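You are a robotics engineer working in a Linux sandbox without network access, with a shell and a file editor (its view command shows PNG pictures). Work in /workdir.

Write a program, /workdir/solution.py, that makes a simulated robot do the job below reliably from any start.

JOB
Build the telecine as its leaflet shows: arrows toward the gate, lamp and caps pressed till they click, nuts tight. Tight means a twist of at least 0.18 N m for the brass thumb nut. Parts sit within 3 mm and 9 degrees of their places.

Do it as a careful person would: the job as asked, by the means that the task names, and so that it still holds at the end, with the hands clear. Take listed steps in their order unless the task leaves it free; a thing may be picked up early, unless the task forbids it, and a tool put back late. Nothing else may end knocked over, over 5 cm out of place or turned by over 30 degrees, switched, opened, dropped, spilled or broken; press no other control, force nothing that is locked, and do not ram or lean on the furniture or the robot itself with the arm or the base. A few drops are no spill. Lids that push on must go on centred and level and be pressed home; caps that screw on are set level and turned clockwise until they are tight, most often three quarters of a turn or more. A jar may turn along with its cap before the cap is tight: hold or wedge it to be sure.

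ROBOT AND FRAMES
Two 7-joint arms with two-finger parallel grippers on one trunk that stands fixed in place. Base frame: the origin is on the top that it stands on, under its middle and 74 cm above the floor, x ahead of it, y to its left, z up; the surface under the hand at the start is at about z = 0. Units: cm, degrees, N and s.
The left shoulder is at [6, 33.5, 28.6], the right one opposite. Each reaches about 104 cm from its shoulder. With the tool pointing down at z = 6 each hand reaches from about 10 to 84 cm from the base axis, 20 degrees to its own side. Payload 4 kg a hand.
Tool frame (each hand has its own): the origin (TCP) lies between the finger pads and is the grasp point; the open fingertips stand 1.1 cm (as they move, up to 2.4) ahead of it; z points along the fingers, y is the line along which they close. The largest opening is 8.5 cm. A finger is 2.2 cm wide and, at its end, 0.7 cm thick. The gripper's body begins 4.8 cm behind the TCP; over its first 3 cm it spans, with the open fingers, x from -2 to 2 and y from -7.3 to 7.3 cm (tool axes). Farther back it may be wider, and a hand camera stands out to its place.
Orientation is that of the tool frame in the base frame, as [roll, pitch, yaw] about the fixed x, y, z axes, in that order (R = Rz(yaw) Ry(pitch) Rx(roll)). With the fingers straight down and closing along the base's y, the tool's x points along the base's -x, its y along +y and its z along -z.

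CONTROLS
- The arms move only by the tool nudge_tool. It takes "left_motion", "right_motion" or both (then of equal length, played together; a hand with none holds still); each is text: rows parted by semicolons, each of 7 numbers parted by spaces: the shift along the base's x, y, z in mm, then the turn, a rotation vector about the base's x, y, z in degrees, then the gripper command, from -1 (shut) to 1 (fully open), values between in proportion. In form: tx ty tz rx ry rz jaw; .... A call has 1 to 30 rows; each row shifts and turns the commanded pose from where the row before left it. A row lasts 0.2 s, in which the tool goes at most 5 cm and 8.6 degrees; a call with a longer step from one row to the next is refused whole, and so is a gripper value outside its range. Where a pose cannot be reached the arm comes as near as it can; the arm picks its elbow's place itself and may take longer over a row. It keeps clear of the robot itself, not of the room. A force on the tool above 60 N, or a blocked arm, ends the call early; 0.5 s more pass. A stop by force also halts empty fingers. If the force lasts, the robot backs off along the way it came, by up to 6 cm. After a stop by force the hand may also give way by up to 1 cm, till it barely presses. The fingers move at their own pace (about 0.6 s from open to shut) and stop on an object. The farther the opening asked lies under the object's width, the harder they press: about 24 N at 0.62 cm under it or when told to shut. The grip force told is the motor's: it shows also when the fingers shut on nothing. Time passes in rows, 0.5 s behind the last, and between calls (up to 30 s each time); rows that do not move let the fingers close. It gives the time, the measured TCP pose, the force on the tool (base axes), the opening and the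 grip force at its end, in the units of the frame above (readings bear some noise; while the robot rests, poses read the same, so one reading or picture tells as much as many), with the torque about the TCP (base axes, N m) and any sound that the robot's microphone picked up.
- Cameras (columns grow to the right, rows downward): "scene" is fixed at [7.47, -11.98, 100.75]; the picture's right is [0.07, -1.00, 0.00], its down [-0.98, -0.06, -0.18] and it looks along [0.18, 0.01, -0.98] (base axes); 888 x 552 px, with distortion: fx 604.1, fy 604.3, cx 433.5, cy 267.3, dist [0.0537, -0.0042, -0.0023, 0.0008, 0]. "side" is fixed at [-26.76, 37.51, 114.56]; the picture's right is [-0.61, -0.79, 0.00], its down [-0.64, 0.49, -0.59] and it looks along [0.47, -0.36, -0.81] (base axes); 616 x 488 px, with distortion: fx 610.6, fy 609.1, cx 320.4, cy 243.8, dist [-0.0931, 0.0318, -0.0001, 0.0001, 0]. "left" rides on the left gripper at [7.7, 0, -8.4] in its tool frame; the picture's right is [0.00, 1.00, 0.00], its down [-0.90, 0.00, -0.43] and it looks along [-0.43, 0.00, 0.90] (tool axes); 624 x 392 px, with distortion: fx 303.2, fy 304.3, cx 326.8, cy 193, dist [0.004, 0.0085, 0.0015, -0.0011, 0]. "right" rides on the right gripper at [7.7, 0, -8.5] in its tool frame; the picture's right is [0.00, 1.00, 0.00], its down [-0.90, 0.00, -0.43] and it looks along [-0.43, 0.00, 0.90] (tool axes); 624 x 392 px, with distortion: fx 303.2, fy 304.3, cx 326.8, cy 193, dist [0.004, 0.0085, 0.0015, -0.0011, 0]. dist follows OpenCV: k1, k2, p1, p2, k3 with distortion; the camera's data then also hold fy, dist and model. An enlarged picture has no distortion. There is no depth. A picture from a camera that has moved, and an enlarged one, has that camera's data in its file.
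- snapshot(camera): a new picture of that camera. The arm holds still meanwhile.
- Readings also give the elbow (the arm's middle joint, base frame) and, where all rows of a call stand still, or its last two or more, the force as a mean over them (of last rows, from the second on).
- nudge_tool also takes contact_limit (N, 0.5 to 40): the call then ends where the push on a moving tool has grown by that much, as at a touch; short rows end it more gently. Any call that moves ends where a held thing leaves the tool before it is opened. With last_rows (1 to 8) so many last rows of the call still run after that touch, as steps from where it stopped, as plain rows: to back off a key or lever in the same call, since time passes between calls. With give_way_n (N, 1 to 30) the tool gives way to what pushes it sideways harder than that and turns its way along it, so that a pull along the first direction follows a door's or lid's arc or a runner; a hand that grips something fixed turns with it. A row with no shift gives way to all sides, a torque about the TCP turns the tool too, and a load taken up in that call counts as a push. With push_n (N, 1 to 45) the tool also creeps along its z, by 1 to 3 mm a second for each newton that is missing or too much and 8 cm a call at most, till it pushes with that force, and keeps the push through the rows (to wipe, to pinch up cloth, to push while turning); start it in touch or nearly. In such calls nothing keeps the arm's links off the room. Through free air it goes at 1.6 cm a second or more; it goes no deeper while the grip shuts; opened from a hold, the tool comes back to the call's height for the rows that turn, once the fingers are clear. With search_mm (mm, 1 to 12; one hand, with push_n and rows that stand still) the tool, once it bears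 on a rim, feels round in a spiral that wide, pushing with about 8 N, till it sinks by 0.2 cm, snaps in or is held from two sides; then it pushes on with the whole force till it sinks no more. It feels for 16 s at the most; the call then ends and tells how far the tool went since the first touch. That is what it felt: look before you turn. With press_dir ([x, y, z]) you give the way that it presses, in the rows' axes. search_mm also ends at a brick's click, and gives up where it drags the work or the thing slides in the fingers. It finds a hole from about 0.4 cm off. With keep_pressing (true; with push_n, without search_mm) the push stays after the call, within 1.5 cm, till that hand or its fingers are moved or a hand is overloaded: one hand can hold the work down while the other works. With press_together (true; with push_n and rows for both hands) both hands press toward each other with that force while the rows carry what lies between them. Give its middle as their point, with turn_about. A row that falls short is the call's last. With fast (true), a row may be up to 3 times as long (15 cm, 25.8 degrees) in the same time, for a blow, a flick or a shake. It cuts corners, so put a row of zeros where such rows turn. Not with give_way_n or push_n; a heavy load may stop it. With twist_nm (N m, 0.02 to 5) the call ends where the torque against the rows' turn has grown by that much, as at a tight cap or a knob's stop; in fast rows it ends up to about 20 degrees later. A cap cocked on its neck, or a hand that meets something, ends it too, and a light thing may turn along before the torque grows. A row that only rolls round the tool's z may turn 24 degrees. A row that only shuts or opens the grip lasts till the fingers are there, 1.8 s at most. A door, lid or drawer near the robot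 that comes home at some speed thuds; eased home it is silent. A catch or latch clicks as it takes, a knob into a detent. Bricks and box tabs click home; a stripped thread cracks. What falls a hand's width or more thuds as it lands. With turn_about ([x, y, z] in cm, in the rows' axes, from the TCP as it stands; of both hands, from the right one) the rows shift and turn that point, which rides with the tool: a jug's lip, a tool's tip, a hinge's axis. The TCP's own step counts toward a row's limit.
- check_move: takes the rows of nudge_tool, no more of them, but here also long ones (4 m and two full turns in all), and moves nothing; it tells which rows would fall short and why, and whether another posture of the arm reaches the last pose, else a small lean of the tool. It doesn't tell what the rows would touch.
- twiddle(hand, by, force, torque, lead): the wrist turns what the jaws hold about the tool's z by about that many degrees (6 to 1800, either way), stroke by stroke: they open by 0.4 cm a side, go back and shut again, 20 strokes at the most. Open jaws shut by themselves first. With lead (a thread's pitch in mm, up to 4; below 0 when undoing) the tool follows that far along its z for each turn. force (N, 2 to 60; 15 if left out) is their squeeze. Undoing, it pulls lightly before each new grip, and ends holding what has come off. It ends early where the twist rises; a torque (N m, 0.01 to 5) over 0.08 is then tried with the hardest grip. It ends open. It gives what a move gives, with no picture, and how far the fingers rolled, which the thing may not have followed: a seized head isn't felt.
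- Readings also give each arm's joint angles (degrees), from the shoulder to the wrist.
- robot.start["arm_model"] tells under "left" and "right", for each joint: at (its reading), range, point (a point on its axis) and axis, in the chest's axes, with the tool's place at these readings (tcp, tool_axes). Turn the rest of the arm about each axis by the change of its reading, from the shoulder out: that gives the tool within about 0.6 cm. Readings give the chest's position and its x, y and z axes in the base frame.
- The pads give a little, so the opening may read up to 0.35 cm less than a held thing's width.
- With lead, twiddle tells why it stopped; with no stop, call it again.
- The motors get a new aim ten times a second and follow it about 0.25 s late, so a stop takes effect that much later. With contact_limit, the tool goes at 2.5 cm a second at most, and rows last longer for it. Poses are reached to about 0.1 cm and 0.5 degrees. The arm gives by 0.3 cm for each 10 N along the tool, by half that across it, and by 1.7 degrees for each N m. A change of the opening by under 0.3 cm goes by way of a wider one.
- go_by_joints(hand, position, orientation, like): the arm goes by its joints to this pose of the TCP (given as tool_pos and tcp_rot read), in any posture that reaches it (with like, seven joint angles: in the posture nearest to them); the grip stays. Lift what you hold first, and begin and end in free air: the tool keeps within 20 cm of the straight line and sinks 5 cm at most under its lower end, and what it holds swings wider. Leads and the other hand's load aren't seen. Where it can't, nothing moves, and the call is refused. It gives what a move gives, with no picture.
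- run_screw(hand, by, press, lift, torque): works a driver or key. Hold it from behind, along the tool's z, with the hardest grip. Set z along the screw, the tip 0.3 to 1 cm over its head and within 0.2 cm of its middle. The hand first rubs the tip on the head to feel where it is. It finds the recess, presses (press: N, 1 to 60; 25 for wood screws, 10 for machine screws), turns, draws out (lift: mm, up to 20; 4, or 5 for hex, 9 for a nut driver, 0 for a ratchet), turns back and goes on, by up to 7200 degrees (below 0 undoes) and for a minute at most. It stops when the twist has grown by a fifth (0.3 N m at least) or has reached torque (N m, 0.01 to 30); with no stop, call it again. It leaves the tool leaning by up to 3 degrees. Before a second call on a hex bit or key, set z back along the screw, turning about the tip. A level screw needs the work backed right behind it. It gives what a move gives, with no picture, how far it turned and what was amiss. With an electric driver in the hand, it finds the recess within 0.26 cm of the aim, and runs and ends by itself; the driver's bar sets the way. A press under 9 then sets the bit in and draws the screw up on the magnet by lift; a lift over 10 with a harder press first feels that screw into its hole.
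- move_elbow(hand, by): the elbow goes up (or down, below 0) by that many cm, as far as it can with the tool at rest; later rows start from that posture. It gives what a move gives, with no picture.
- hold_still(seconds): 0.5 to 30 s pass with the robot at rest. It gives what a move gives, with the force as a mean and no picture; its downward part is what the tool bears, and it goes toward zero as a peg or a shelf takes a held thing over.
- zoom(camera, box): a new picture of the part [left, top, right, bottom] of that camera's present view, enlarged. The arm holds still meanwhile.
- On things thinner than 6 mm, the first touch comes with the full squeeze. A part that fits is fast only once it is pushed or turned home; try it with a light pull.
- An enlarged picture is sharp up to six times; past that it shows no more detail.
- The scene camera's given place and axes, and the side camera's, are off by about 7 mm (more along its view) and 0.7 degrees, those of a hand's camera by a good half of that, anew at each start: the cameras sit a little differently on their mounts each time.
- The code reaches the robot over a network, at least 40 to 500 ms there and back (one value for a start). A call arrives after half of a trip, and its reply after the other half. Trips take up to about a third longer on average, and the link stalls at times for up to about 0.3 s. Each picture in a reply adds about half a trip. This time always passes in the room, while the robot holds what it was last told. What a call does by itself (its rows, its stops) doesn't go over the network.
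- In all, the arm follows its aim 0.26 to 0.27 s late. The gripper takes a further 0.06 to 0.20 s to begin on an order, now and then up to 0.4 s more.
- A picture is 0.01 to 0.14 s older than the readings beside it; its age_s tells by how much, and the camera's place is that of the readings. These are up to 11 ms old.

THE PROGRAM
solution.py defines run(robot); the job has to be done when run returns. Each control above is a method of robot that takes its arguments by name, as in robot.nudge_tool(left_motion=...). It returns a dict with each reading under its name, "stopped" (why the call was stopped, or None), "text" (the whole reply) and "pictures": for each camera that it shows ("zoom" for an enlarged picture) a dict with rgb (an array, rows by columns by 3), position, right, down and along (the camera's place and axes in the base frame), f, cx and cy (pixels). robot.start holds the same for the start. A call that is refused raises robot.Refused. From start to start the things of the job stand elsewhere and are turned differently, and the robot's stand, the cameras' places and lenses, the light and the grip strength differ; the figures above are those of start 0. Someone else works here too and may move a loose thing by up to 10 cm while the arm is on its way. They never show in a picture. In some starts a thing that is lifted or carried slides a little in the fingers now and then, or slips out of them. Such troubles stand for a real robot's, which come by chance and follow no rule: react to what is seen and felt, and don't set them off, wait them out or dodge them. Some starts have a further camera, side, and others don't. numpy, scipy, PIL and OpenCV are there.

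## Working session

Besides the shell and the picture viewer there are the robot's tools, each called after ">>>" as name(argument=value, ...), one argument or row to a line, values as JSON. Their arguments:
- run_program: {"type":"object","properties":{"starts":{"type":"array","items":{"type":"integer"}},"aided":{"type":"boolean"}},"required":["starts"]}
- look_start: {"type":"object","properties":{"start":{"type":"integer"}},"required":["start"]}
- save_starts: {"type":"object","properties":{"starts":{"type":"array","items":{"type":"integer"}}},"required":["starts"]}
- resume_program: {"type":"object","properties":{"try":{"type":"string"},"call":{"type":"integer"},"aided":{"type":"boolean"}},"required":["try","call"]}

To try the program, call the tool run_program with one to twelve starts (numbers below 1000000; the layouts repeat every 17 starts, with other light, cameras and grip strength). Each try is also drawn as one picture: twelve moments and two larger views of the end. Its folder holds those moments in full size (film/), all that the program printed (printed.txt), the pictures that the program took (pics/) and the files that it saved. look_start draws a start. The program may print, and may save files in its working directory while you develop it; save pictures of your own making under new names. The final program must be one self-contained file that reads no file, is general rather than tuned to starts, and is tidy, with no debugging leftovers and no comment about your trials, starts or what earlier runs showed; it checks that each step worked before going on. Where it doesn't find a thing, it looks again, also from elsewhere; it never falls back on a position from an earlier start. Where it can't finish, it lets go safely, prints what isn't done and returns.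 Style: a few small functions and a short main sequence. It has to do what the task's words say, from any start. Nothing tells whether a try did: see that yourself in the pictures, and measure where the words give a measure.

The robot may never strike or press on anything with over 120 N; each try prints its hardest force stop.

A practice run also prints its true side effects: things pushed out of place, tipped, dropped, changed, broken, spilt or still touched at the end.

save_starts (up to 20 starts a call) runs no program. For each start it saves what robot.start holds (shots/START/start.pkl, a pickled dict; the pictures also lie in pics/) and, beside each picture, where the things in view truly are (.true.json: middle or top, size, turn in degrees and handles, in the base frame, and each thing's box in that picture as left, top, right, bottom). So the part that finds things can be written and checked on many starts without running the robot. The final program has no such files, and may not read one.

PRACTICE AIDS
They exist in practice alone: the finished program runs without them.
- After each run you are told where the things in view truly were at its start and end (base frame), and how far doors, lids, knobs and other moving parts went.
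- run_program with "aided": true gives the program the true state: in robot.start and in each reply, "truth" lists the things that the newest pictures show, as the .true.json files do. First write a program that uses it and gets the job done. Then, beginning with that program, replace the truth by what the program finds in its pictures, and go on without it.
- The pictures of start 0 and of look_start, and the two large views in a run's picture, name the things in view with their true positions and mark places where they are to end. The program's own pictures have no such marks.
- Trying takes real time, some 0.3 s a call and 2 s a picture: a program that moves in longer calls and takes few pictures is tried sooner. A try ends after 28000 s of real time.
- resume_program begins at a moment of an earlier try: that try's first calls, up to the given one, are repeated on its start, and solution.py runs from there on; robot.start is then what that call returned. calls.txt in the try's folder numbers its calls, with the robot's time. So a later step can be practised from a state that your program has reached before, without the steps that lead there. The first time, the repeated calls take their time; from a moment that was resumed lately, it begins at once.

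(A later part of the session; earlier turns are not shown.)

```bash
cd /workdir && ls && cat build.sh && wc -l src/* && cat src/a_models.py src/b_vision.py
```

```text
build.sh
dev
pics
runs
shots
solution.py
src
start0
view
#!/bin/sh
cd /workdir
if [ "$1" = final ]; then cat src/[a-y]_*.py > solution.py; else cat src/[a-z]_*.py > solution.py; fi
python3 -c "import solution" && wc -l solution.py
  180 src/a_models.py
  218 src/b_vision.py
  106 src/c_room.py
  169 src/d_hand.py
  191 src/e_plan.py
  348 src/f_work.py
   49 src/z_debug.py
 1261 total
"""Builds the telecine: finds its base and parts in pictures and seats the parts in the leaflet's order.

Lengths are in cm and angles in degrees; a pose is a 4 x 4 matrix in the robot's base frame.
"""
import re
from dataclasses import dataclass, replace
from functools import cache
from itertools import islice, product
from operator import itemgetter

import cv2
import numpy as np
from numpy.linalg import inv, norm
from scipy import ndimage
from scipy.linalg import block_diag
from scipy.optimize import least_squares
from scipy.spatial.distance import cdist
from scipy.spatial.transform import Rotation


class Setback(Exception):
    """A step did not work out."""


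# ---------------------------------------------------------------- poses

X, Y, Z = range(3)


def shift(x=0.0, y=0.0, z=0.0):
    pose = np.eye(4)
    pose[:3, 3] = x, y, z
    return pose


def turn(axis, degrees):
    return nudged(np.eye(4), np.eye(6)[3 + axis] * degrees)


def placed(position, rotation):
    pose = shift(*position)
    pose[:3, :3] = rotation[:3, :3]
    return pose


def nudged(pose, change):
    """The pose shifted by change[:3] and turned about its origin by the rotation vector change[3:]."""
    return placed(pose[:3, 3] + change[:3], cv2.Rodrigues(np.radians(change[3:]))[0] @ pose[:3, :3])


def change_between(start, end):
    """What nudged() needs to make the one pose into the other."""
    rotation = Rotation.from_matrix(end[:3, :3] @ start[:3, :3].T)
    return np.r_[end[:3, 3] - start[:3, 3], rotation.as_rotvec(degrees=True)]


def near(one, other, cm, degrees):
    change = change_between(one, other)
    return norm(change[:3]) < cm and norm(change[3:]) < degrees


def moved(pose, points):
    return np.asarray(points) @ pose[:3, :3].T + pose[:3, 3]


# ---------------------------------------------------------------- the telecine

def ring(radius):
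    angles = np.radians(np.arange(0, 360, 10))
    return radius * np.c_[np.cos(angles), np.sin(angles)]


def rectangle(length, width):
    return np.array([(1, -1), (1, 1), (-1, 1), (-1, -1)]) * [length / 2, width / 2]


def edge(start, end, one_face, other_face, spacing=0.2, sharp=True):
    """Samples of a straight edge: rows of point, direction, the normals of its two faces, sharpness."""
    start, span = np.array(start), np.subtract(end, start)
    count = max(1, round(norm(span) / spacing))
    return [np.r_[start + span * (i + 0.5) / count, span / norm(span), one_face, other_face, sharp]
            for i in range(count)]


def prism(face, wall, bottom, top):
    """The edges of an upright prism: the rims of its two faces and the lines along its wall."""
    following = np.roll(face, -1, 0)
    outward = np.c_[(following - face)[:, ::-1] * [1, -1], np.zeros(len(face))]
    rows = []
    for a, b, corner, side, before in zip(face, following, wall, outward, np.roll(outward, 1, 0)):
        rows += edge([*a, top], [*b, top], (0, 0, 1), side) + edge([*a, bottom], [*b, bottom], (0, 0, -1), side)
        rows += edge([*corner, bottom], [*corner, top], before, side, sharp=len(wall) == 4)
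    return rows


def block(length, width, height):
    """The edges of a block, which look a little smaller for being rounded."""
    face = rectangle(length - 0.07, width - 0.07)
    return prism(face, face, 0.03 - height / 2, height / 2 - 0.03)


def mark(corners, distance, *sides, spacing=0.07):
    """The edges of a shape on those sides of a part, at that distance from its middle."""
    rows = []
    for side in sides:
        points = moved(side, np.c_[corners, np.full(len(corners), distance)])
        for a, b in zip(points, np.roll(points, -1, 0)):
            rows += edge(a, b, side[:3, Z], side[:3, Z], spacing)
    return rows


@dataclass(eq=False)
class Kind:
    """A kind of part. Its frame has the origin in its middle, z up and its arrow along y."""
    name: str
    colour: str
    size: tuple
    edges: list
    seats: list             # x, y, z and yaw of the seated part in the frame of the deck
    depth: float            # from the top of its post or socket down to its seat
    tip: float              # height of the fingertips over its foot
    shade: float = 0.5      # its usual brightness
    symmetry: int = 15      # the least turn after which it fits again
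    grips: range = range(0, 360, 15)    # the directions in which the fingers may close on it
    round: bool = True
    reversible: bool = False
    fastening: str = ''

    def extent(self, direction):
        """Its size along a direction of its own frame."""
        across = norm(direction[:2]) * self.size[X] if self.round else abs(direction[:2]) @ self.size[:2]
        return across + abs(direction[Z]) * self.size[Z]

    def resting(self, place, rotation, floor=0.0):
        """Its pose when it rests at that place, turned that way."""
        return placed((*place[:2], floor + self.extent(rotation[Z, :3]) / 2), rotation)

    def fallen(self):
        """The ways it can lie other than upright."""
        sides = self.grips[:1 if self.round else self.symmetry // 90]
        return [turn(X, 90) @ turn(Z, -side) for side in sides] + [BOTTOM] * (not self.reversible)


TOP, BOTTOM = np.eye(4), turn(X, 180)
RIGHT, FRONT, LEFT = (turn(Z, yaw) @ turn(X, 90) for yaw in (90, 180, 270))
ARROW = mark([(0, 1.07), (-0.69, -0.4), (0.69, -0.4)], 1.6, TOP)
SQUARE = dict(grips=range(0, 360, 90), round=False)
LEAFLET = [
    Kind('steel sprocket', 'plain', (3.0, 3.0, 2.4),
         prism(ring(1.5), ring(1.4), -1.2, 1.2) + mark(rectangle(0.88, 0.88), 1.2, TOP, BOTTOM),
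         [(-6.3, -1.8, 5.7, 0), (6.3, -1.8, 5.7, 0)], depth=3.6, tip=0.4, shade=0.7, symmetry=90,
         grips=range(15, 360, 30), reversible=True),
    Kind('brass thumb nut', 'brass', (2.5, 2.5, 1.4),
         prism(ring(1.15), ring(1.25), -0.4, 0.7) + mark(ring(0.34), 0.7, TOP, BOTTOM),
         [(-6.3, -1.8, 7.6, 0), (6.3, -1.8, 7.6, 0)], depth=1.2, tip=0.35, fastening='screw'),
    Kind('red film gate', 'red', (1.4, 4.6, 4.0),
         block(1.35, 4.6, 4.0) + mark(rectangle(1.2, 0.9) - [0, 0.55], 0.67, RIGHT, LEFT),
         [(0, 0, 6.2, 90)], depth=1.6, tip=1.9, symmetry=180, **SQUARE),
    Kind('green lens block', 'green', (2.6, 2.6, 3.2), block(2.6, 2.6, 3.2) + ARROW,
         [(0, -4.4, 5.8, 0)], depth=0.8, tip=1.2, symmetry=360, **SQUARE),
    Kind('blue lamp block', 'blue', (3.4, 2.4, 3.2), block(3.4, 2.4, 3.2) + ARROW,
         [(0, 4.4, 5.8, 180)], depth=0.8, tip=1.2, symmetry=360, fastening='click', **SQUARE),
    Kind('orange cleaning roller', 'orange', (3.7, 3.7, 2.4),
         prism(ring(1.8), ring(1.85), -1.2, 1.2) + mark(ring(0.9), 1.2, TOP, BOTTOM) + mark(ring(0.44), 1.2, TOP, BOTTOM),
         [(-9.7, 4.2, 5.7, 0), (9.7, 4.2, 5.7, 0)], depth=3.25, tip=0.5, reversible=True),
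    Kind('black roller cap', 'plain', (1.7, 1.7, 1.6), prism(ring(0.78), ring(0.85), -0.8, 0.8),
         [(-9.7, 4.2, 7.9, 0), (9.7, 4.2, 7.9, 0)], depth=0.65, tip=0.4, shade=0.23, fastening='click'),
    Kind('white guide roller', 'plain', (2.4, 2.4, 2.4),
         prism(ring(1.2), ring(0.95), -1.2, 1.2) + mark(ring(0.34), 1.2, TOP, BOTTOM),
         [(-11.2, -5.4, 5.7, 0), (11.2, -5.4, 5.7, 0)], depth=2.8, tip=0.25, shade=0.95, reversible=True),
]

DECK = (27.0, 16.5, 4.2)
HALF_PATH = np.array([(6.3, 0), (7.6, -0.6), (9.5, -5.8), (11, -6.8), (12.4, -6), (12.2, -4), (8, 2.8),
                      (7.7, 5), (9, 6.4), (13.1, 6.6)])
PATH_CORNERS = np.c_[np.r_[HALF_PATH[::-1] * [-1, 1], HALF_PATH], np.full(20, DECK[Z])]
FILM_PATH = np.concatenate([edge(a, b, (0, 0, 1), (0, 0, 1))[1:-1] for a, b in zip(PATH_CORNERS, PATH_CORNERS[1:])])
ORANGE_DISC = (9.7, 4.2)    # printed on the deck on both sides of its middle


# ---------------------------------------------------------------- pictures

TABLE_COLOUR = np.float32([125, 152, 138])
HUES = {'red': (-20, 13), 'orange': (15, 36), 'brass': (36, 70), 'green': (105, 165), 'blue': (190, 250)}
STANDING = (1, 1, 0, 0, 0, 10)      # how freely a fit may shift and turn a thing that rests on something level
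HELD = (0.3, 0.1, 0.05, 0.5, 2, 2)      # the same for a thing between the fingers, in the tool's axes
FIXED = (0, 0, 0, 0, 0, 0)


class View:
    """A picture with its camera; fix corrects the camera's given pose."""

    def __init__(self, picture, fix):
        axes = Rotation.from_matrix(np.transpose([picture[key] for key in ('right', 'down', 'along')]))
        self.pose = placed(picture['position'], axes.as_matrix()) @ fix
        self.rgb = cv2.GaussianBlur(np.float32(picture['rgb']), (0, 0), 0.7)
        self.focal = np.array([picture['f'], picture.get('fy', picture['f'])])
        self.middle = np.array([picture['cx'], picture['cy']]) - 0.5
        self.dist = np.array(picture.get('dist', [0] * 5), float)
        self.size = np.array(self.rgb.shape[1::-1])
        self.rough_scale = self.focal[0] / self.pose[Z, 3]

    def pixels(self, points, fix=np.eye(4)):
        x, y, z = moved(inv(self.pose @ fix), points).T
        x, y = np.clip([x, y] / np.maximum(z, 0.1), -1.5, 1.5)
        (k1, k2, p1, p2, _), r = self.dist, x * x + y * y
        gain = 1 + k1 * r + k2 * r * r + 2 * (p1 * y + p2 * x)
        return np.stack([x * gain + p2 * r, y * gain + p1 * r], -1) * self.focal + self.middle

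    def point(self, pixel, height):
        """The point at that height which the pixel shows."""
        flat = cv2.undistortPoints(np.reshape((pixel - self.middle) / self.focal, (1, 1, 2)), np.eye(3), self.dist)
        ray = self.pose[:3, :3] @ np.r_[flat.ravel(), 1]
        return self.pose[:3, 3] + ray * (height - self.pose[Z, 3]) / min(ray[Z], -0.01)

    def scale(self, points):
        """Pixels per cm at the points."""
        return self.focal[0] / np.maximum(moved(inv(self.pose), points)[..., Z], 1)

    def shows(self, pixels):
        return np.all((pixels >= 0) & (pixels <= self.size - 1), -1)

    def outline(self, edges, pose, fix=np.eye(4)):
        """The edge samples that face the camera: their points, pixels and normals in the picture."""
        edges = np.asarray(edges)
        sight = moved(inv(pose), self.pose[:3, 3]) - edges[:, :3]
        one, other = (np.sum(sight * edges[:, i:i + 3], 1) > 0 for i in (6, 9))
        edges = edges[np.where(edges[:, 12], one | other, one ^ other)]
        pixels = self.pixels(moved(pose, edges[:, :3]), fix)
        along = self.pixels(moved(pose, edges[:, :3] + 0.01 * edges[:, 3:6]), fix) - pixels
        normals = along[:, ::-1] * [1, -1] / (norm(along, axis=1, keepdims=True) + 1e-9)
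        shown = self.shows(pixels)
        return edges[shown, :3], pixels[shown], normals[shown]


def sampled(image, pixels):
    return ndimage.map_coordinates(image, [pixels[..., 1], pixels[..., 0]], order=int(image.dtype != bool))


def edge_field(rgb):
    """Squared colour gradients as complex numbers, whose angle is twice that of the edge's normal."""
    shades = np.log(cv2.GaussianBlur(rgb, (0, 0), 0.9) + 25)
    return np.sum((np.gradient(shades, axis=1) + 1j * np.gradient(shades, axis=0)) ** 2, -1)


def edge_response(view, strips, normals):
    across = np.real(sampled(edge_field(view.rgb), strips) * (normals @ [1, -1j])[:, None] ** 2)
    return np.sqrt(across.clip(0)) / 0.012


def line_response(view, strips, _):
    shades = ndimage.gaussian_filter1d(np.log(sampled(view.rgb.mean(-1), strips) + 1), 3)
    before, after = np.roll(shades, 22, 1), np.roll(shades, -22, 1)
    return ((before + after) / 2 - shades) * (np.minimum(before, after) - shades > abs(before - after)) / 0.07


def traced(view, edges, pose, fix, reach, response):
    """Looks across each edge sample for its mark in the picture; gives points, found pixels and normals per cm."""
    points, pixels, normals = view.outline(edges, pose, fix)
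    scale = view.scale(moved(pose, points))[:, None]
    steps = np.arange(-reach - 0.25, reach + 0.25, 0.01)
    strips = pixels[:, None] + (normals * scale)[:, None] * steps[:, None]
    strength = response(view, strips, normals)
    peaks = (strength > 1) & (strength == ndimage.maximum_filter1d(strength, 5)) & (abs(steps) <= reach)
    merit = peaks * strength.clip(0) ** 0.25 * (1 - 0.5 * abs(steps) / reach)
    rows = np.flatnonzero(merit.any(1))
    best = merit[rows].argmax(1)
    a, b, c = (strength[rows, best + i] for i in (-1, 0, 1))
    offsets = steps[best] + 0.005 * (c - a) / (2 * b - a - c + 1e-9)
    return points[rows], pixels[rows] + (normals * scale)[rows] * offsets[:, None], (normals / scale)[rows]


def fitted(views, edges, pose, reaches, response, freedom=STANDING, axes=np.eye(3), camera_freedom=FIXED):
    """Fits an outline to pictures of one camera; gives its pose, the camera's fix and the samples that agree."""
    spread = np.r_[freedom, camera_freedom]
    basis = (block_diag(axes, axes, np.eye(6)) * spread)[:, spread > 0]

    def state(values):
        change = basis @ values
        return nudged(pose, change[:6]), nudged(np.eye(4), change[6:])

    def misses(values):
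        thing, fix = state(values)
        return np.concatenate([np.sum((view.pixels(moved(thing, points), fix) - pixels) * normals, 1)
                               for view, (points, pixels, normals) in zip(views, marks)])

    def residuals(values):
        miss = misses(values)
        return np.r_[miss / np.hypot(1, 3 * miss / reach) / 0.04, values]

    values = np.zeros(basis.shape[1])
    for reach in reaches:
        marks = [traced(view, edges, *state(values), reach, response) for view in views]
        values = least_squares(residuals, values, method='lm', ftol=1e-4).x
    return *state(values), np.sum(abs(misses(values)) < 0.05)


def fit_deck(views, deck, reach=1.0, **freedoms):
    """Fits the film path printed on the deck; gives the deck's pose, the camera's fix and the share of it found."""
    deck, fix, count = fitted(views, FILM_PATH, deck, np.geomspace(reach, 0.12, 6), line_response, **freedoms)
    return deck, fix, count / len(FILM_PATH) / len(views)


def matches(view, kind, poses, reach):
    """Slides each pose level by up to reach to where its outline suits the picture; gives the best ones first."""
    shrink = 14 / view.scale(poses[0][:3, 3])
    field = edge_field(cv2.resize(view.rgb, None, fx=shrink, fy=shrink, interpolation=cv2.INTER_AREA))
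    half = int(14 * reach)
    field = np.pad(field / (abs(field) + 0.04 ** 2), (half, half + 1)).astype(np.complex64)
    windows = np.lib.stride_tricks.sliding_window_view(field, (2 * half + 1,) * 2)
    found = []
    for pose in poses:
        _, pixels, normals = view.outline(kind.edges, pose)
        columns, rows = ((pixels + 0.5) * shrink).astype(int).T
        scores = np.tensordot(np.complex64(normals @ [1, -1j]) ** 2, windows[rows, columns], 1).real
        offset = np.subtract(np.unravel_index(scores.argmax(), scores.shape)[::-1], half) / shrink
        middle = view.point(view.pixels(pose[:3, 3]) + offset, pose[Z, 3])
        found.append((scores.max() / (len(rows) + 20), placed(middle, pose)))
    return [pose for _, pose in sorted(found, key=lambda match: -match[0])]


def fit_part(view, kind, poses, reach, **freedoms):
    """The share of the part's outline that the picture shows at its best pose near those given, and that pose."""
    fits = []
    for guess in matches(view, kind, poses, reach)[:4]:
        pose, _, count = fitted([view], kind.edges, guess, (0.2, 0.12, 0.08), edge_response, **freedoms)
        fits.append((count / (len(view.outline(kind.edges, pose)[0]) + 5), pose))
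    return max(fits, key=lambda fit: fit[0])


def colour_masks(view):
    """Which pixels show the bare table, which each colour of part, and how bright they are."""
    def greenness(rgb):
        return cv2.GaussianBlur(np.log(rgb + 3) @ np.float32([-0.5, 1, -0.5]), (0, 0), 1)

    green = greenness(view.rgb)
    likely = (green > max(0.04, np.percentile(green, 80))) & (green < 0.25) & (view.rgb[..., 1] > 60)
    rgb = view.rgb * TABLE_COLOUR / np.median(view.rgb[likely], 0) if likely.mean() > 0.03 else view.rgb
    hue, saturation, value = cv2.split(cv2.cvtColor(rgb / 255, cv2.COLOR_RGB2HSV))
    bridge = cv2.getStructuringElement(cv2.MORPH_ELLIPSE, (int(1.3 * view.rough_scale) | 1,) * 2)
    masks = {colour: cv2.morphologyEx(np.uint8((saturation > 0.33) & ((hue - low) % 360 < high - low)),
                                      cv2.MORPH_CLOSE, bridge) > 0 for colour, (low, high) in HUES.items()}
    dull = ~np.any(list(masks.values()), 0)
    table = dull & (greenness(rgb) > 0.085) & (abs(hue - 145) < 45) & (value > 0.17)
    table &= value > 0.7 * ndimage.maximum_filter(value * table, 5)
    return table, dict(masks, plain=dull & ~table), value


@dataclass(eq=False)
class Thing:
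    """Something that a picture shows; it has a kind once a close look has told what it is."""
    colour: str
    pose: np.ndarray
    width: float
    length: float
    shade: float = 0.5
    bare: float = 1.0       # the share of bare table around it
    kind: Kind = None

    @property
    def at(self):
        return self.pose[:3, 3]


def patches(view, colour, mask, table, value, height):
    """The patches of a mask as things at that height."""
    labels, _ = ndimage.label(ndimage.binary_opening(mask, np.ones((3, 3))))
    for label, box in enumerate(ndimage.find_objects(labels), 1):
        pixels = np.argwhere(labels[box] == label)[:, ::-1] + (box[1].start, box[0].start)
        middle, sides, _ = cv2.minAreaRect(pixels)
        point = view.point(np.array(middle), height)
        scale = view.scale(point)
        width, length = (np.sort(sides) + 1) / scale
        if scale > 3 and width > 1 and length < 9 and view.shows(pixels - 1).all() and view.shows(pixels + 1).all():
            box = tuple(slice(max(0, part.start - int(scale) - 2), part.stop + int(scale) + 2) for part in box)
            gap = ndimage.distance_transform_edt(labels[box] != label) / scale
            yield Thing(colour, shift(*point), width, length, np.percentile(value[box][gap == 0], 70),
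                        table[box][abs(gap - 0.8) < 0.25].mean())


def spot_decks(view):
    """The likeliest poses of the deck that would explain a pair of orange discs."""
    table, _, value = colour_masks(view)
    warmth = cv2.GaussianBlur(np.log(view.rgb + 8) @ np.float32([1, 0, -1]), (0, 0), 0.25 * view.rough_scale)
    warm = ndimage.white_tophat(warmth, int(4.5 * view.rough_scale)) > 0.2
    discs = [disc.at[:2] for disc in patches(view, 'orange', warm, table, value, DECK[Z])
             if disc.bare < 0.4 and disc.length < 5.5]

    def bare(deck, grown):
        corners = rectangle(DECK[X] + grown, DECK[Y] + grown)
        rim = np.array(mark(corners, DECK[Z] / 2, TOP, spacing=1))[:, :3]
        return sampled(table, view.pixels(moved(deck, rim))).mean()

    decks = [shift(*(a + b) / 2) @ turn(Z, np.degrees(np.arctan2(*(b - a)[::-1]))) @ shift(y=-ORANGE_DISC[Y])
             for a, b in product(discs, discs) if abs(norm(b - a) - 2 * ORANGE_DISC[X]) < 1.5]
    return sorted(decks, key=lambda deck: bare(deck, -4) - bare(deck, 5))[:3]
```

```bash
cd /workdir && cat src/c_room.py src/d_hand.py
```

```text
# ---------------------------------------------------------------- what is on the table

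CELL = 0.5
GRID = np.stack(np.meshgrid(np.arange(-40, 100, CELL), np.arange(-130, 130, CELL), [0]), -1)[:, :, 0]


class Table:
    """What the pictures have shown so far: the deck, the loose things and where the table is bare."""

    def __init__(self):
        self.deck = None
        self.seated = []        # the kinds and seats of the parts that are on the deck
        self.forget()

    def forget(self):
        self.things = []
        self.bare = np.zeros(GRID.shape[:2], bool)
        self.room = np.full(GRID.shape[:2], -50.0)      # distance from anything large or unseen

    def deck_mask(self, view):
        mask = np.zeros(view.rgb.shape[:2], np.uint8)
        if self.deck is not None:
            corners = [(*corner, z) for grown, z in ((0.6, 0), (0.6, DECK[Z]), (-2.5, 8))
                       for corner in rectangle(DECK[X] + grown, DECK[Y] + grown)]
            between = np.concatenate([np.linspace(a, b, 8) for a, b in product(corners, corners)])
            cv2.fillConvexPoly(mask, cv2.convexHull(np.int32(view.pixels(moved(self.deck, between)).round())), 1)
        return mask > 0

    def take_in(self, view):
        """Adds what a picture shows and drops the things in whose place it shows bare table."""
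        table, masks, value = colour_masks(view)
        deck = self.deck_mask(view)
        seen = [thing for colour, mask in masks.items() for thing in patches(view, colour, mask & ~deck, table | deck, value, 1.4)
                if thing.bare > 0.65]
        wide_open = ndimage.binary_erosion(table, iterations=2)
        for thing in list(self.things):
            again = [new for new in seen if new.colour == thing.colour and norm(new.at[:2] - thing.at[:2]) < 2.2]
            if sampled(wide_open, view.pixels(thing.at[None])) or (again and not thing.kind):
                self.things.remove(thing)
            elif again:
                seen.remove(again[0])
        self.things += seen
        points = GRID.reshape(-1, 3)
        pixels = view.pixels(points)
        shown = view.shows(pixels) & (view.scale(points) > 3)
        self.bare |= (shown & sampled(ndimage.binary_dilation(wide_open) | deck, pixels)).reshape(self.bare.shape)
        large = ndimage.distance_transform_edt(~self.bare, CELL) > 4
        self.room = ndimage.distance_transform_edt(~large, CELL) - ndimage.distance_transform_edt(large, CELL) - 4

    def room_at(self, points):
        return sampled(self.room, (points - GRID[0, 0])[..., :2] / CELL)

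    def seat_pose(self, seat):
        return self.deck @ shift(*seat[:3]) @ turn(Z, seat[3])

    def seat_poses(self, kind, seat):
        """All the poses in which a part of that kind fits the seat."""
        return [self.seat_pose(seat) @ turn(Z, yaw) for yaw in range(0, 360, kind.symmetry)]

    def free_places(self, hands, without=None):
        """A few places with bare table around them, near the deck and handy for an arm."""
        points = GRID[::3, ::3].reshape(-1, 3)
        room = np.minimum(self.room_at(points) - 3, self.gaps(np.c_[points, 0 * points[:, Z]], self.solids(without)))
        reach = abs(cdist(points[:, :2], [hand.shoulder[:2] for hand in hands]) - 45)
        merit = (np.minimum(room, 8) - 0.1 * norm(points - self.deck[:3, 3], axis=1)
                 - (reach.min(1) - 16).clip(0) - (reach.max(1) - 18).clip(0, 2))
        for _ in range(4):
            place = points[merit.argmax()]
            merit[(norm(points - place, axis=1) < 12) | (room < 4)] = -np.inf
            yield place

    def solids(self, without=None):
        """All that stands on the table but one thing or seat, as boxes with rounded corners."""
        def solid(pose, size, rounded):
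            half = np.divide(size, 2)
            top = pose[Z, 3] + abs(pose[Z, :3]) @ half
            if abs(pose[Z, Z]) < 0.9:
                return [*pose[:2, 3], 1, 0, 0, 0, norm(np.sort(half)[1:]), top]
            return [*pose[:2, 3], *pose[:2, X], *half[:2] * (not rounded), half[X] * rounded, top]

        boxes = [solid(thing.pose, thing.kind.size, thing.kind.round) if thing.kind else
                 solid(thing.pose, (thing.length, thing.length, min(thing.length, 5)), True)
                 for thing in self.things if thing is not without]
        if self.deck is not None:
            boxes.append(solid(self.deck @ shift(z=DECK[Z] / 2), DECK, False))
            for kind in LEAFLET:
                for seat in kind.seats:
                    if (kind, seat) in self.seated and seat is not without:
                        boxes.append(solid(self.seat_pose(seat), kind.size, kind.round))
                    elif kind.reversible:
                        top = kind.depth - kind.size[Z] / 2
                        boxes.append(solid(self.seat_pose(seat) @ shift(z=top), (0.8, 0.8, 0), True))
        return np.reshape(boxes, (-1, 8))

    def gaps(self, balls, solids):
        """How far each ball is from the solids."""
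        x, y, cos, sin, half_x, half_y, radius, top = solids.T
        dx, dy = balls[:, :1] - x, balls[:, 1:2] - y
        beside = np.hypot((abs(dx * cos + dy * sin) - half_x).clip(0), (abs(dy * cos - dx * sin) - half_y).clip(0))
        return np.hypot((beside - radius).clip(0), (balls[:, 2:3] - top).clip(0)).min(1, initial=50) - balls[:, 3]

    def headroom(self, balls):
        """How far each ball is from large or unseen things, which are taken to rise steeply."""
        return np.maximum(self.room_at(balls[:, :3]) + (balls[:, Z] - 3).clip(0) / 4, balls[:, Z] - 38) - balls[:, 3]


# ---------------------------------------------------------------- the robot

UPPER_ARM, FOREARM, WRIST = 42.08, 31.43, 30.95
JOINT_LIMITS = np.array([170, 120, 170, 143.5, 170, 112, 168])
TRUNK = np.r_[np.linspace((-0.5, 0, 10, 2.5), (-16, 0, 70, 2.5), 16), [(0, 0, 2, 6.3), (-13, 0, 80, 13)],
              [(x, y, 9.5, 1.8) for x in range(-8, 7, 2) for y in (-1.5, 1.5)]]     # as balls: x, y, z, radius


def tool(yaw, tilt=0):
    """Fingers down with the camera toward yaw, then tilted so that the camera comes over them."""
    return turn(Z, yaw) @ turn(X, 180) @ turn(Y, tilt)


def fingertip(opening):
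    """How far the fingertips stand ahead of the TCP."""
    return np.sqrt(5.7 ** 2 - (opening / 2 - 0.6) ** 2) - 3.3


@cache
def gripper(opening):
    """Balls (x, y, z and radius in the tool frame) that fill the hand."""
    half, tip = opening / 2, fingertip(opening)
    side = [(x * (1.1 - r), half + r, tip - back, r) for x in (-1, 0, 1)
            for back, r in ((0.38, 0.38), (1.1, 0.42), (2, 0.6), (3, 0.68))]
    side += [(0, half + 1.55, tip - 4.7, 1.5), (0, half / 2 + 3.1, -4.6, 1.8), (0, 4.5, -7, 2), (0, 1.5, -7, 2.3),
             (5, 2.5, -16, 2.8)]
    middle = [(7.8, 0, -10, 2.1), (5, 0, -11.5, 1.6), (0, 0, -11.5, 4), *((0, 0, -z, 4.8) for z in (17, 22, 27))]
    return np.r_[side, np.multiply(side, (1, -1, 1, 1)), middle]


def apart(balls, others):
    """How far each ball is from the others."""
    return (cdist(balls[:, :3], others[:, :3]) - others[:, 3]).min(1) - balls[:, 3]


class Camera:
    """A camera with the correction of its given pose."""

    def __init__(self, robot, name):
        self.robot, self.name, self.fix, self.calibrated = robot, name, np.eye(4), False

    def snapshot(self):
        return View(self.robot.snapshot(camera=self.name)['pictures'][self.name], self.fix)

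    def zoom(self, whole, point, radius):
        """An enlarged picture of a place that the snapshot shows."""
        half = np.minimum(whole.scale(point) * radius * whole.size / whole.size[1], whole.size / 2)
        middle = np.clip(whole.pixels(point), half, whole.size - half)
        box = [round(value) for value in (*middle - half, *middle + half)]
        return View(self.robot.zoom(camera=self.name, box=box)['pictures']['zoom'], self.fix)


class Hand(Camera):
    """One arm with its gripper and camera."""

    def __init__(self, robot, name):
        super().__init__(robot, name)
        self.side = 1 if name == 'left' else -1
        self.shoulder = np.add(robot.start['chest position'], [*robot.start['arm_model'][name]['point'][0][:2], 0])
        self.column = np.r_[[(*self.shoulder[:2], z, 4.8) for z in range(0, 24, 2)], [(*self.shoulder, 7)]]
        self.read(robot.start)
        self.aim = self.pose        # the pose last commanded
        self.opening = 8.5          # the opening last commanded
        self.part = None            # the thing in the fingers
        self.grip = None            # the tool's pose in the frame of that thing
        self.clicked = False
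        self.usable = True
        self.refused = []           # poses above the work that turned out to be out of reach

    def read(self, reply):
        rotation = Rotation.from_euler('xyz', reply[self.name + '_tcp_rot'], degrees=True)
        self.pose = placed(reply[self.name + '_tool_pos'], rotation.as_matrix())
        self.joints = np.array(reply[self.name + '_joint angles'])
        self.width = reply[self.name + '_grip_width']
        for sound in re.findall('snap|click|pop', str(reply.get('heard'))):
            self.clicked = sound != 'pop'
        return reply

    def posture(self, pose):
        """The joint angles that give the pose with the elbow up, or None."""
        wrist = moved(pose, (0, 0, -WRIST)) - self.shoulder
        if not 24 < norm(wrist) < 72:
            return None
        elbow = np.arccos((wrist @ wrist - UPPER_ARM ** 2 - FOREARM ** 2) / (2 * UPPER_ARM * FOREARM))
        lean = np.arccos(wrist[Z] / norm(wrist)) - np.arcsin(FOREARM * np.sin(elbow) / norm(wrist))
        swing, lean, elbow = np.degrees([np.arctan2(wrist[Y], wrist[X]), lean, elbow])
        rest = turn(Y, -lean - elbow) @ turn(Z, -swing) @ pose
        sign = 1 if rest[X, Z] > -0.5 * abs(rest[Y, Z]) else -1
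        roll, spin = np.degrees(np.arctan2(*sign * np.array([(rest[Y, Z], -rest[Z, Y]), (rest[X, Z], rest[Z, X])])))
        bend = sign * np.degrees(np.arccos(min(rest[Z, Z], 1)))
        joints = np.array([-self.side * swing, lean, 0, elbow, self.side * roll, bend, self.side * spin])
        return joints if np.all(abs(joints) < JOINT_LIMITS) else None

    def frames(self, joints):
        """The poses of the elbow and of the tool at these joint angles."""
        q = joints * [-self.side, 1, self.side, 1, self.side, 1, self.side]
        elbow = shift(*self.shoulder) @ turn(Z, q[0]) @ turn(Y, q[1]) @ shift(z=UPPER_ARM)
        wrist = elbow @ turn(Z, q[2]) @ turn(Y, q[3]) @ shift(z=FOREARM)
        return elbow, wrist @ turn(Z, q[4]) @ turn(Y, q[5]) @ turn(Z, q[6] + 180) @ shift(z=WRIST)

    def body(self, joints, opening):
        """Balls that fill the hand and the arm at these joint angles."""
        elbow, pose = self.frames(joints)
        hand = gripper(round(opening, 1))
        arm = np.r_[np.linspace(moved(pose, (0, 0, -WRIST)), elbow[:3, 3], 6), np.linspace(elbow[:3, 3], self.shoulder, 8)[1:5]]
        return np.r_[np.c_[moved(pose, hand[:, :3]), hand[:, 3]], np.c_[arm, np.full(len(arm), 5.5)]]

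    def motion(self, changes):
        jaw = min(self.opening / 4.25 - 1, 1)
        rows = (' '.join(f'{value:.4f}' for value in (*10 * row[:3], *row[3:], jaw)) for row in changes)
        return {self.name + '_motion': '; '.join(rows)}

    def can_reach(self, pose):
        reply = self.robot.check_move(**self.motion([change_between(self.aim, pose) / 6] * 6))
        return 'fall short' not in reply['text']

    def rows(self, changes, **options):
        reply = self.read(self.robot.nudge_tool(**self.motion(changes), **options))
        if reply['stopped'] or 'push_n' in options:
            self.aim = self.pose
        return reply['stopped']

    def move(self, pose, step=2.5, **options):
        """Goes straight to the pose; tells why it was stopped on the way, if it was."""
        change, self.aim = change_between(self.aim, pose), pose
        count = min(30, int(max(norm(change[:3]) / step, norm(change[3:]) / 8)) + 1)
        return self.rows([change / count] * count, **options)

    def settle(self, pose):
        """Comes down on a pose again and again till it is met closely."""
        for _ in range(6):
            self.move(pose)
            if norm(self.pose[:2, 3] - pose[:2, 3]) < 0.05:
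                return
            self.move(shift(z=0.15) @ pose)

    def swing(self, pose):
        """Goes to the pose by the joints."""
        joints = self.posture(pose)
        angles = Rotation.from_matrix(pose[:3, :3]).as_euler('xyz', degrees=True)
        reply = self.read(self.robot.go_by_joints(hand=self.name, position=pose[:3, 3].tolist(),
                                                  orientation=angles.tolist(), like=joints.tolist()))
        self.aim = self.pose if reply['stopped'] else pose
        if not near(self.pose, pose, 1, 3):
            raise Setback(f'the {self.name} arm did not arrive')

    def open(self, opening):
        self.opening = opening
        self.rows([np.zeros(6)])

    def push(self, newtons, cm, **options):
        """Creeps down with that force for as long as that distance takes."""
        self.rows([np.zeros(6)] * min(30, 4 + int(6 * cm)), push_n=newtons, press_dir=[0, 0, -1], **options)

    def wiggle(self, newtons):
        """Turns the held part to and fro about its axis while pushing it down."""
        self.rows([np.eye(6)[5] * step for step in [1.5] * 7 + [-1.5] * 14 + [1.5] * 7], push_n=newtons,
                  press_dir=[0, 0, -1], turn_about=(self.held_pose() - self.pose)[:3, 3].tolist())

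    def twiddle(self, degrees, torque):
        """Screws down what is between the fingers; tells whether the twist has reached that torque."""
        reply = self.read(self.robot.twiddle(hand=self.name, by=degrees, lead=1, torque=torque))
        self.aim, self.opening = self.pose, self.width
        return 'torque asked' in reply['text']

    def held_pose(self):
        return self.pose @ inv(self.grip)
```

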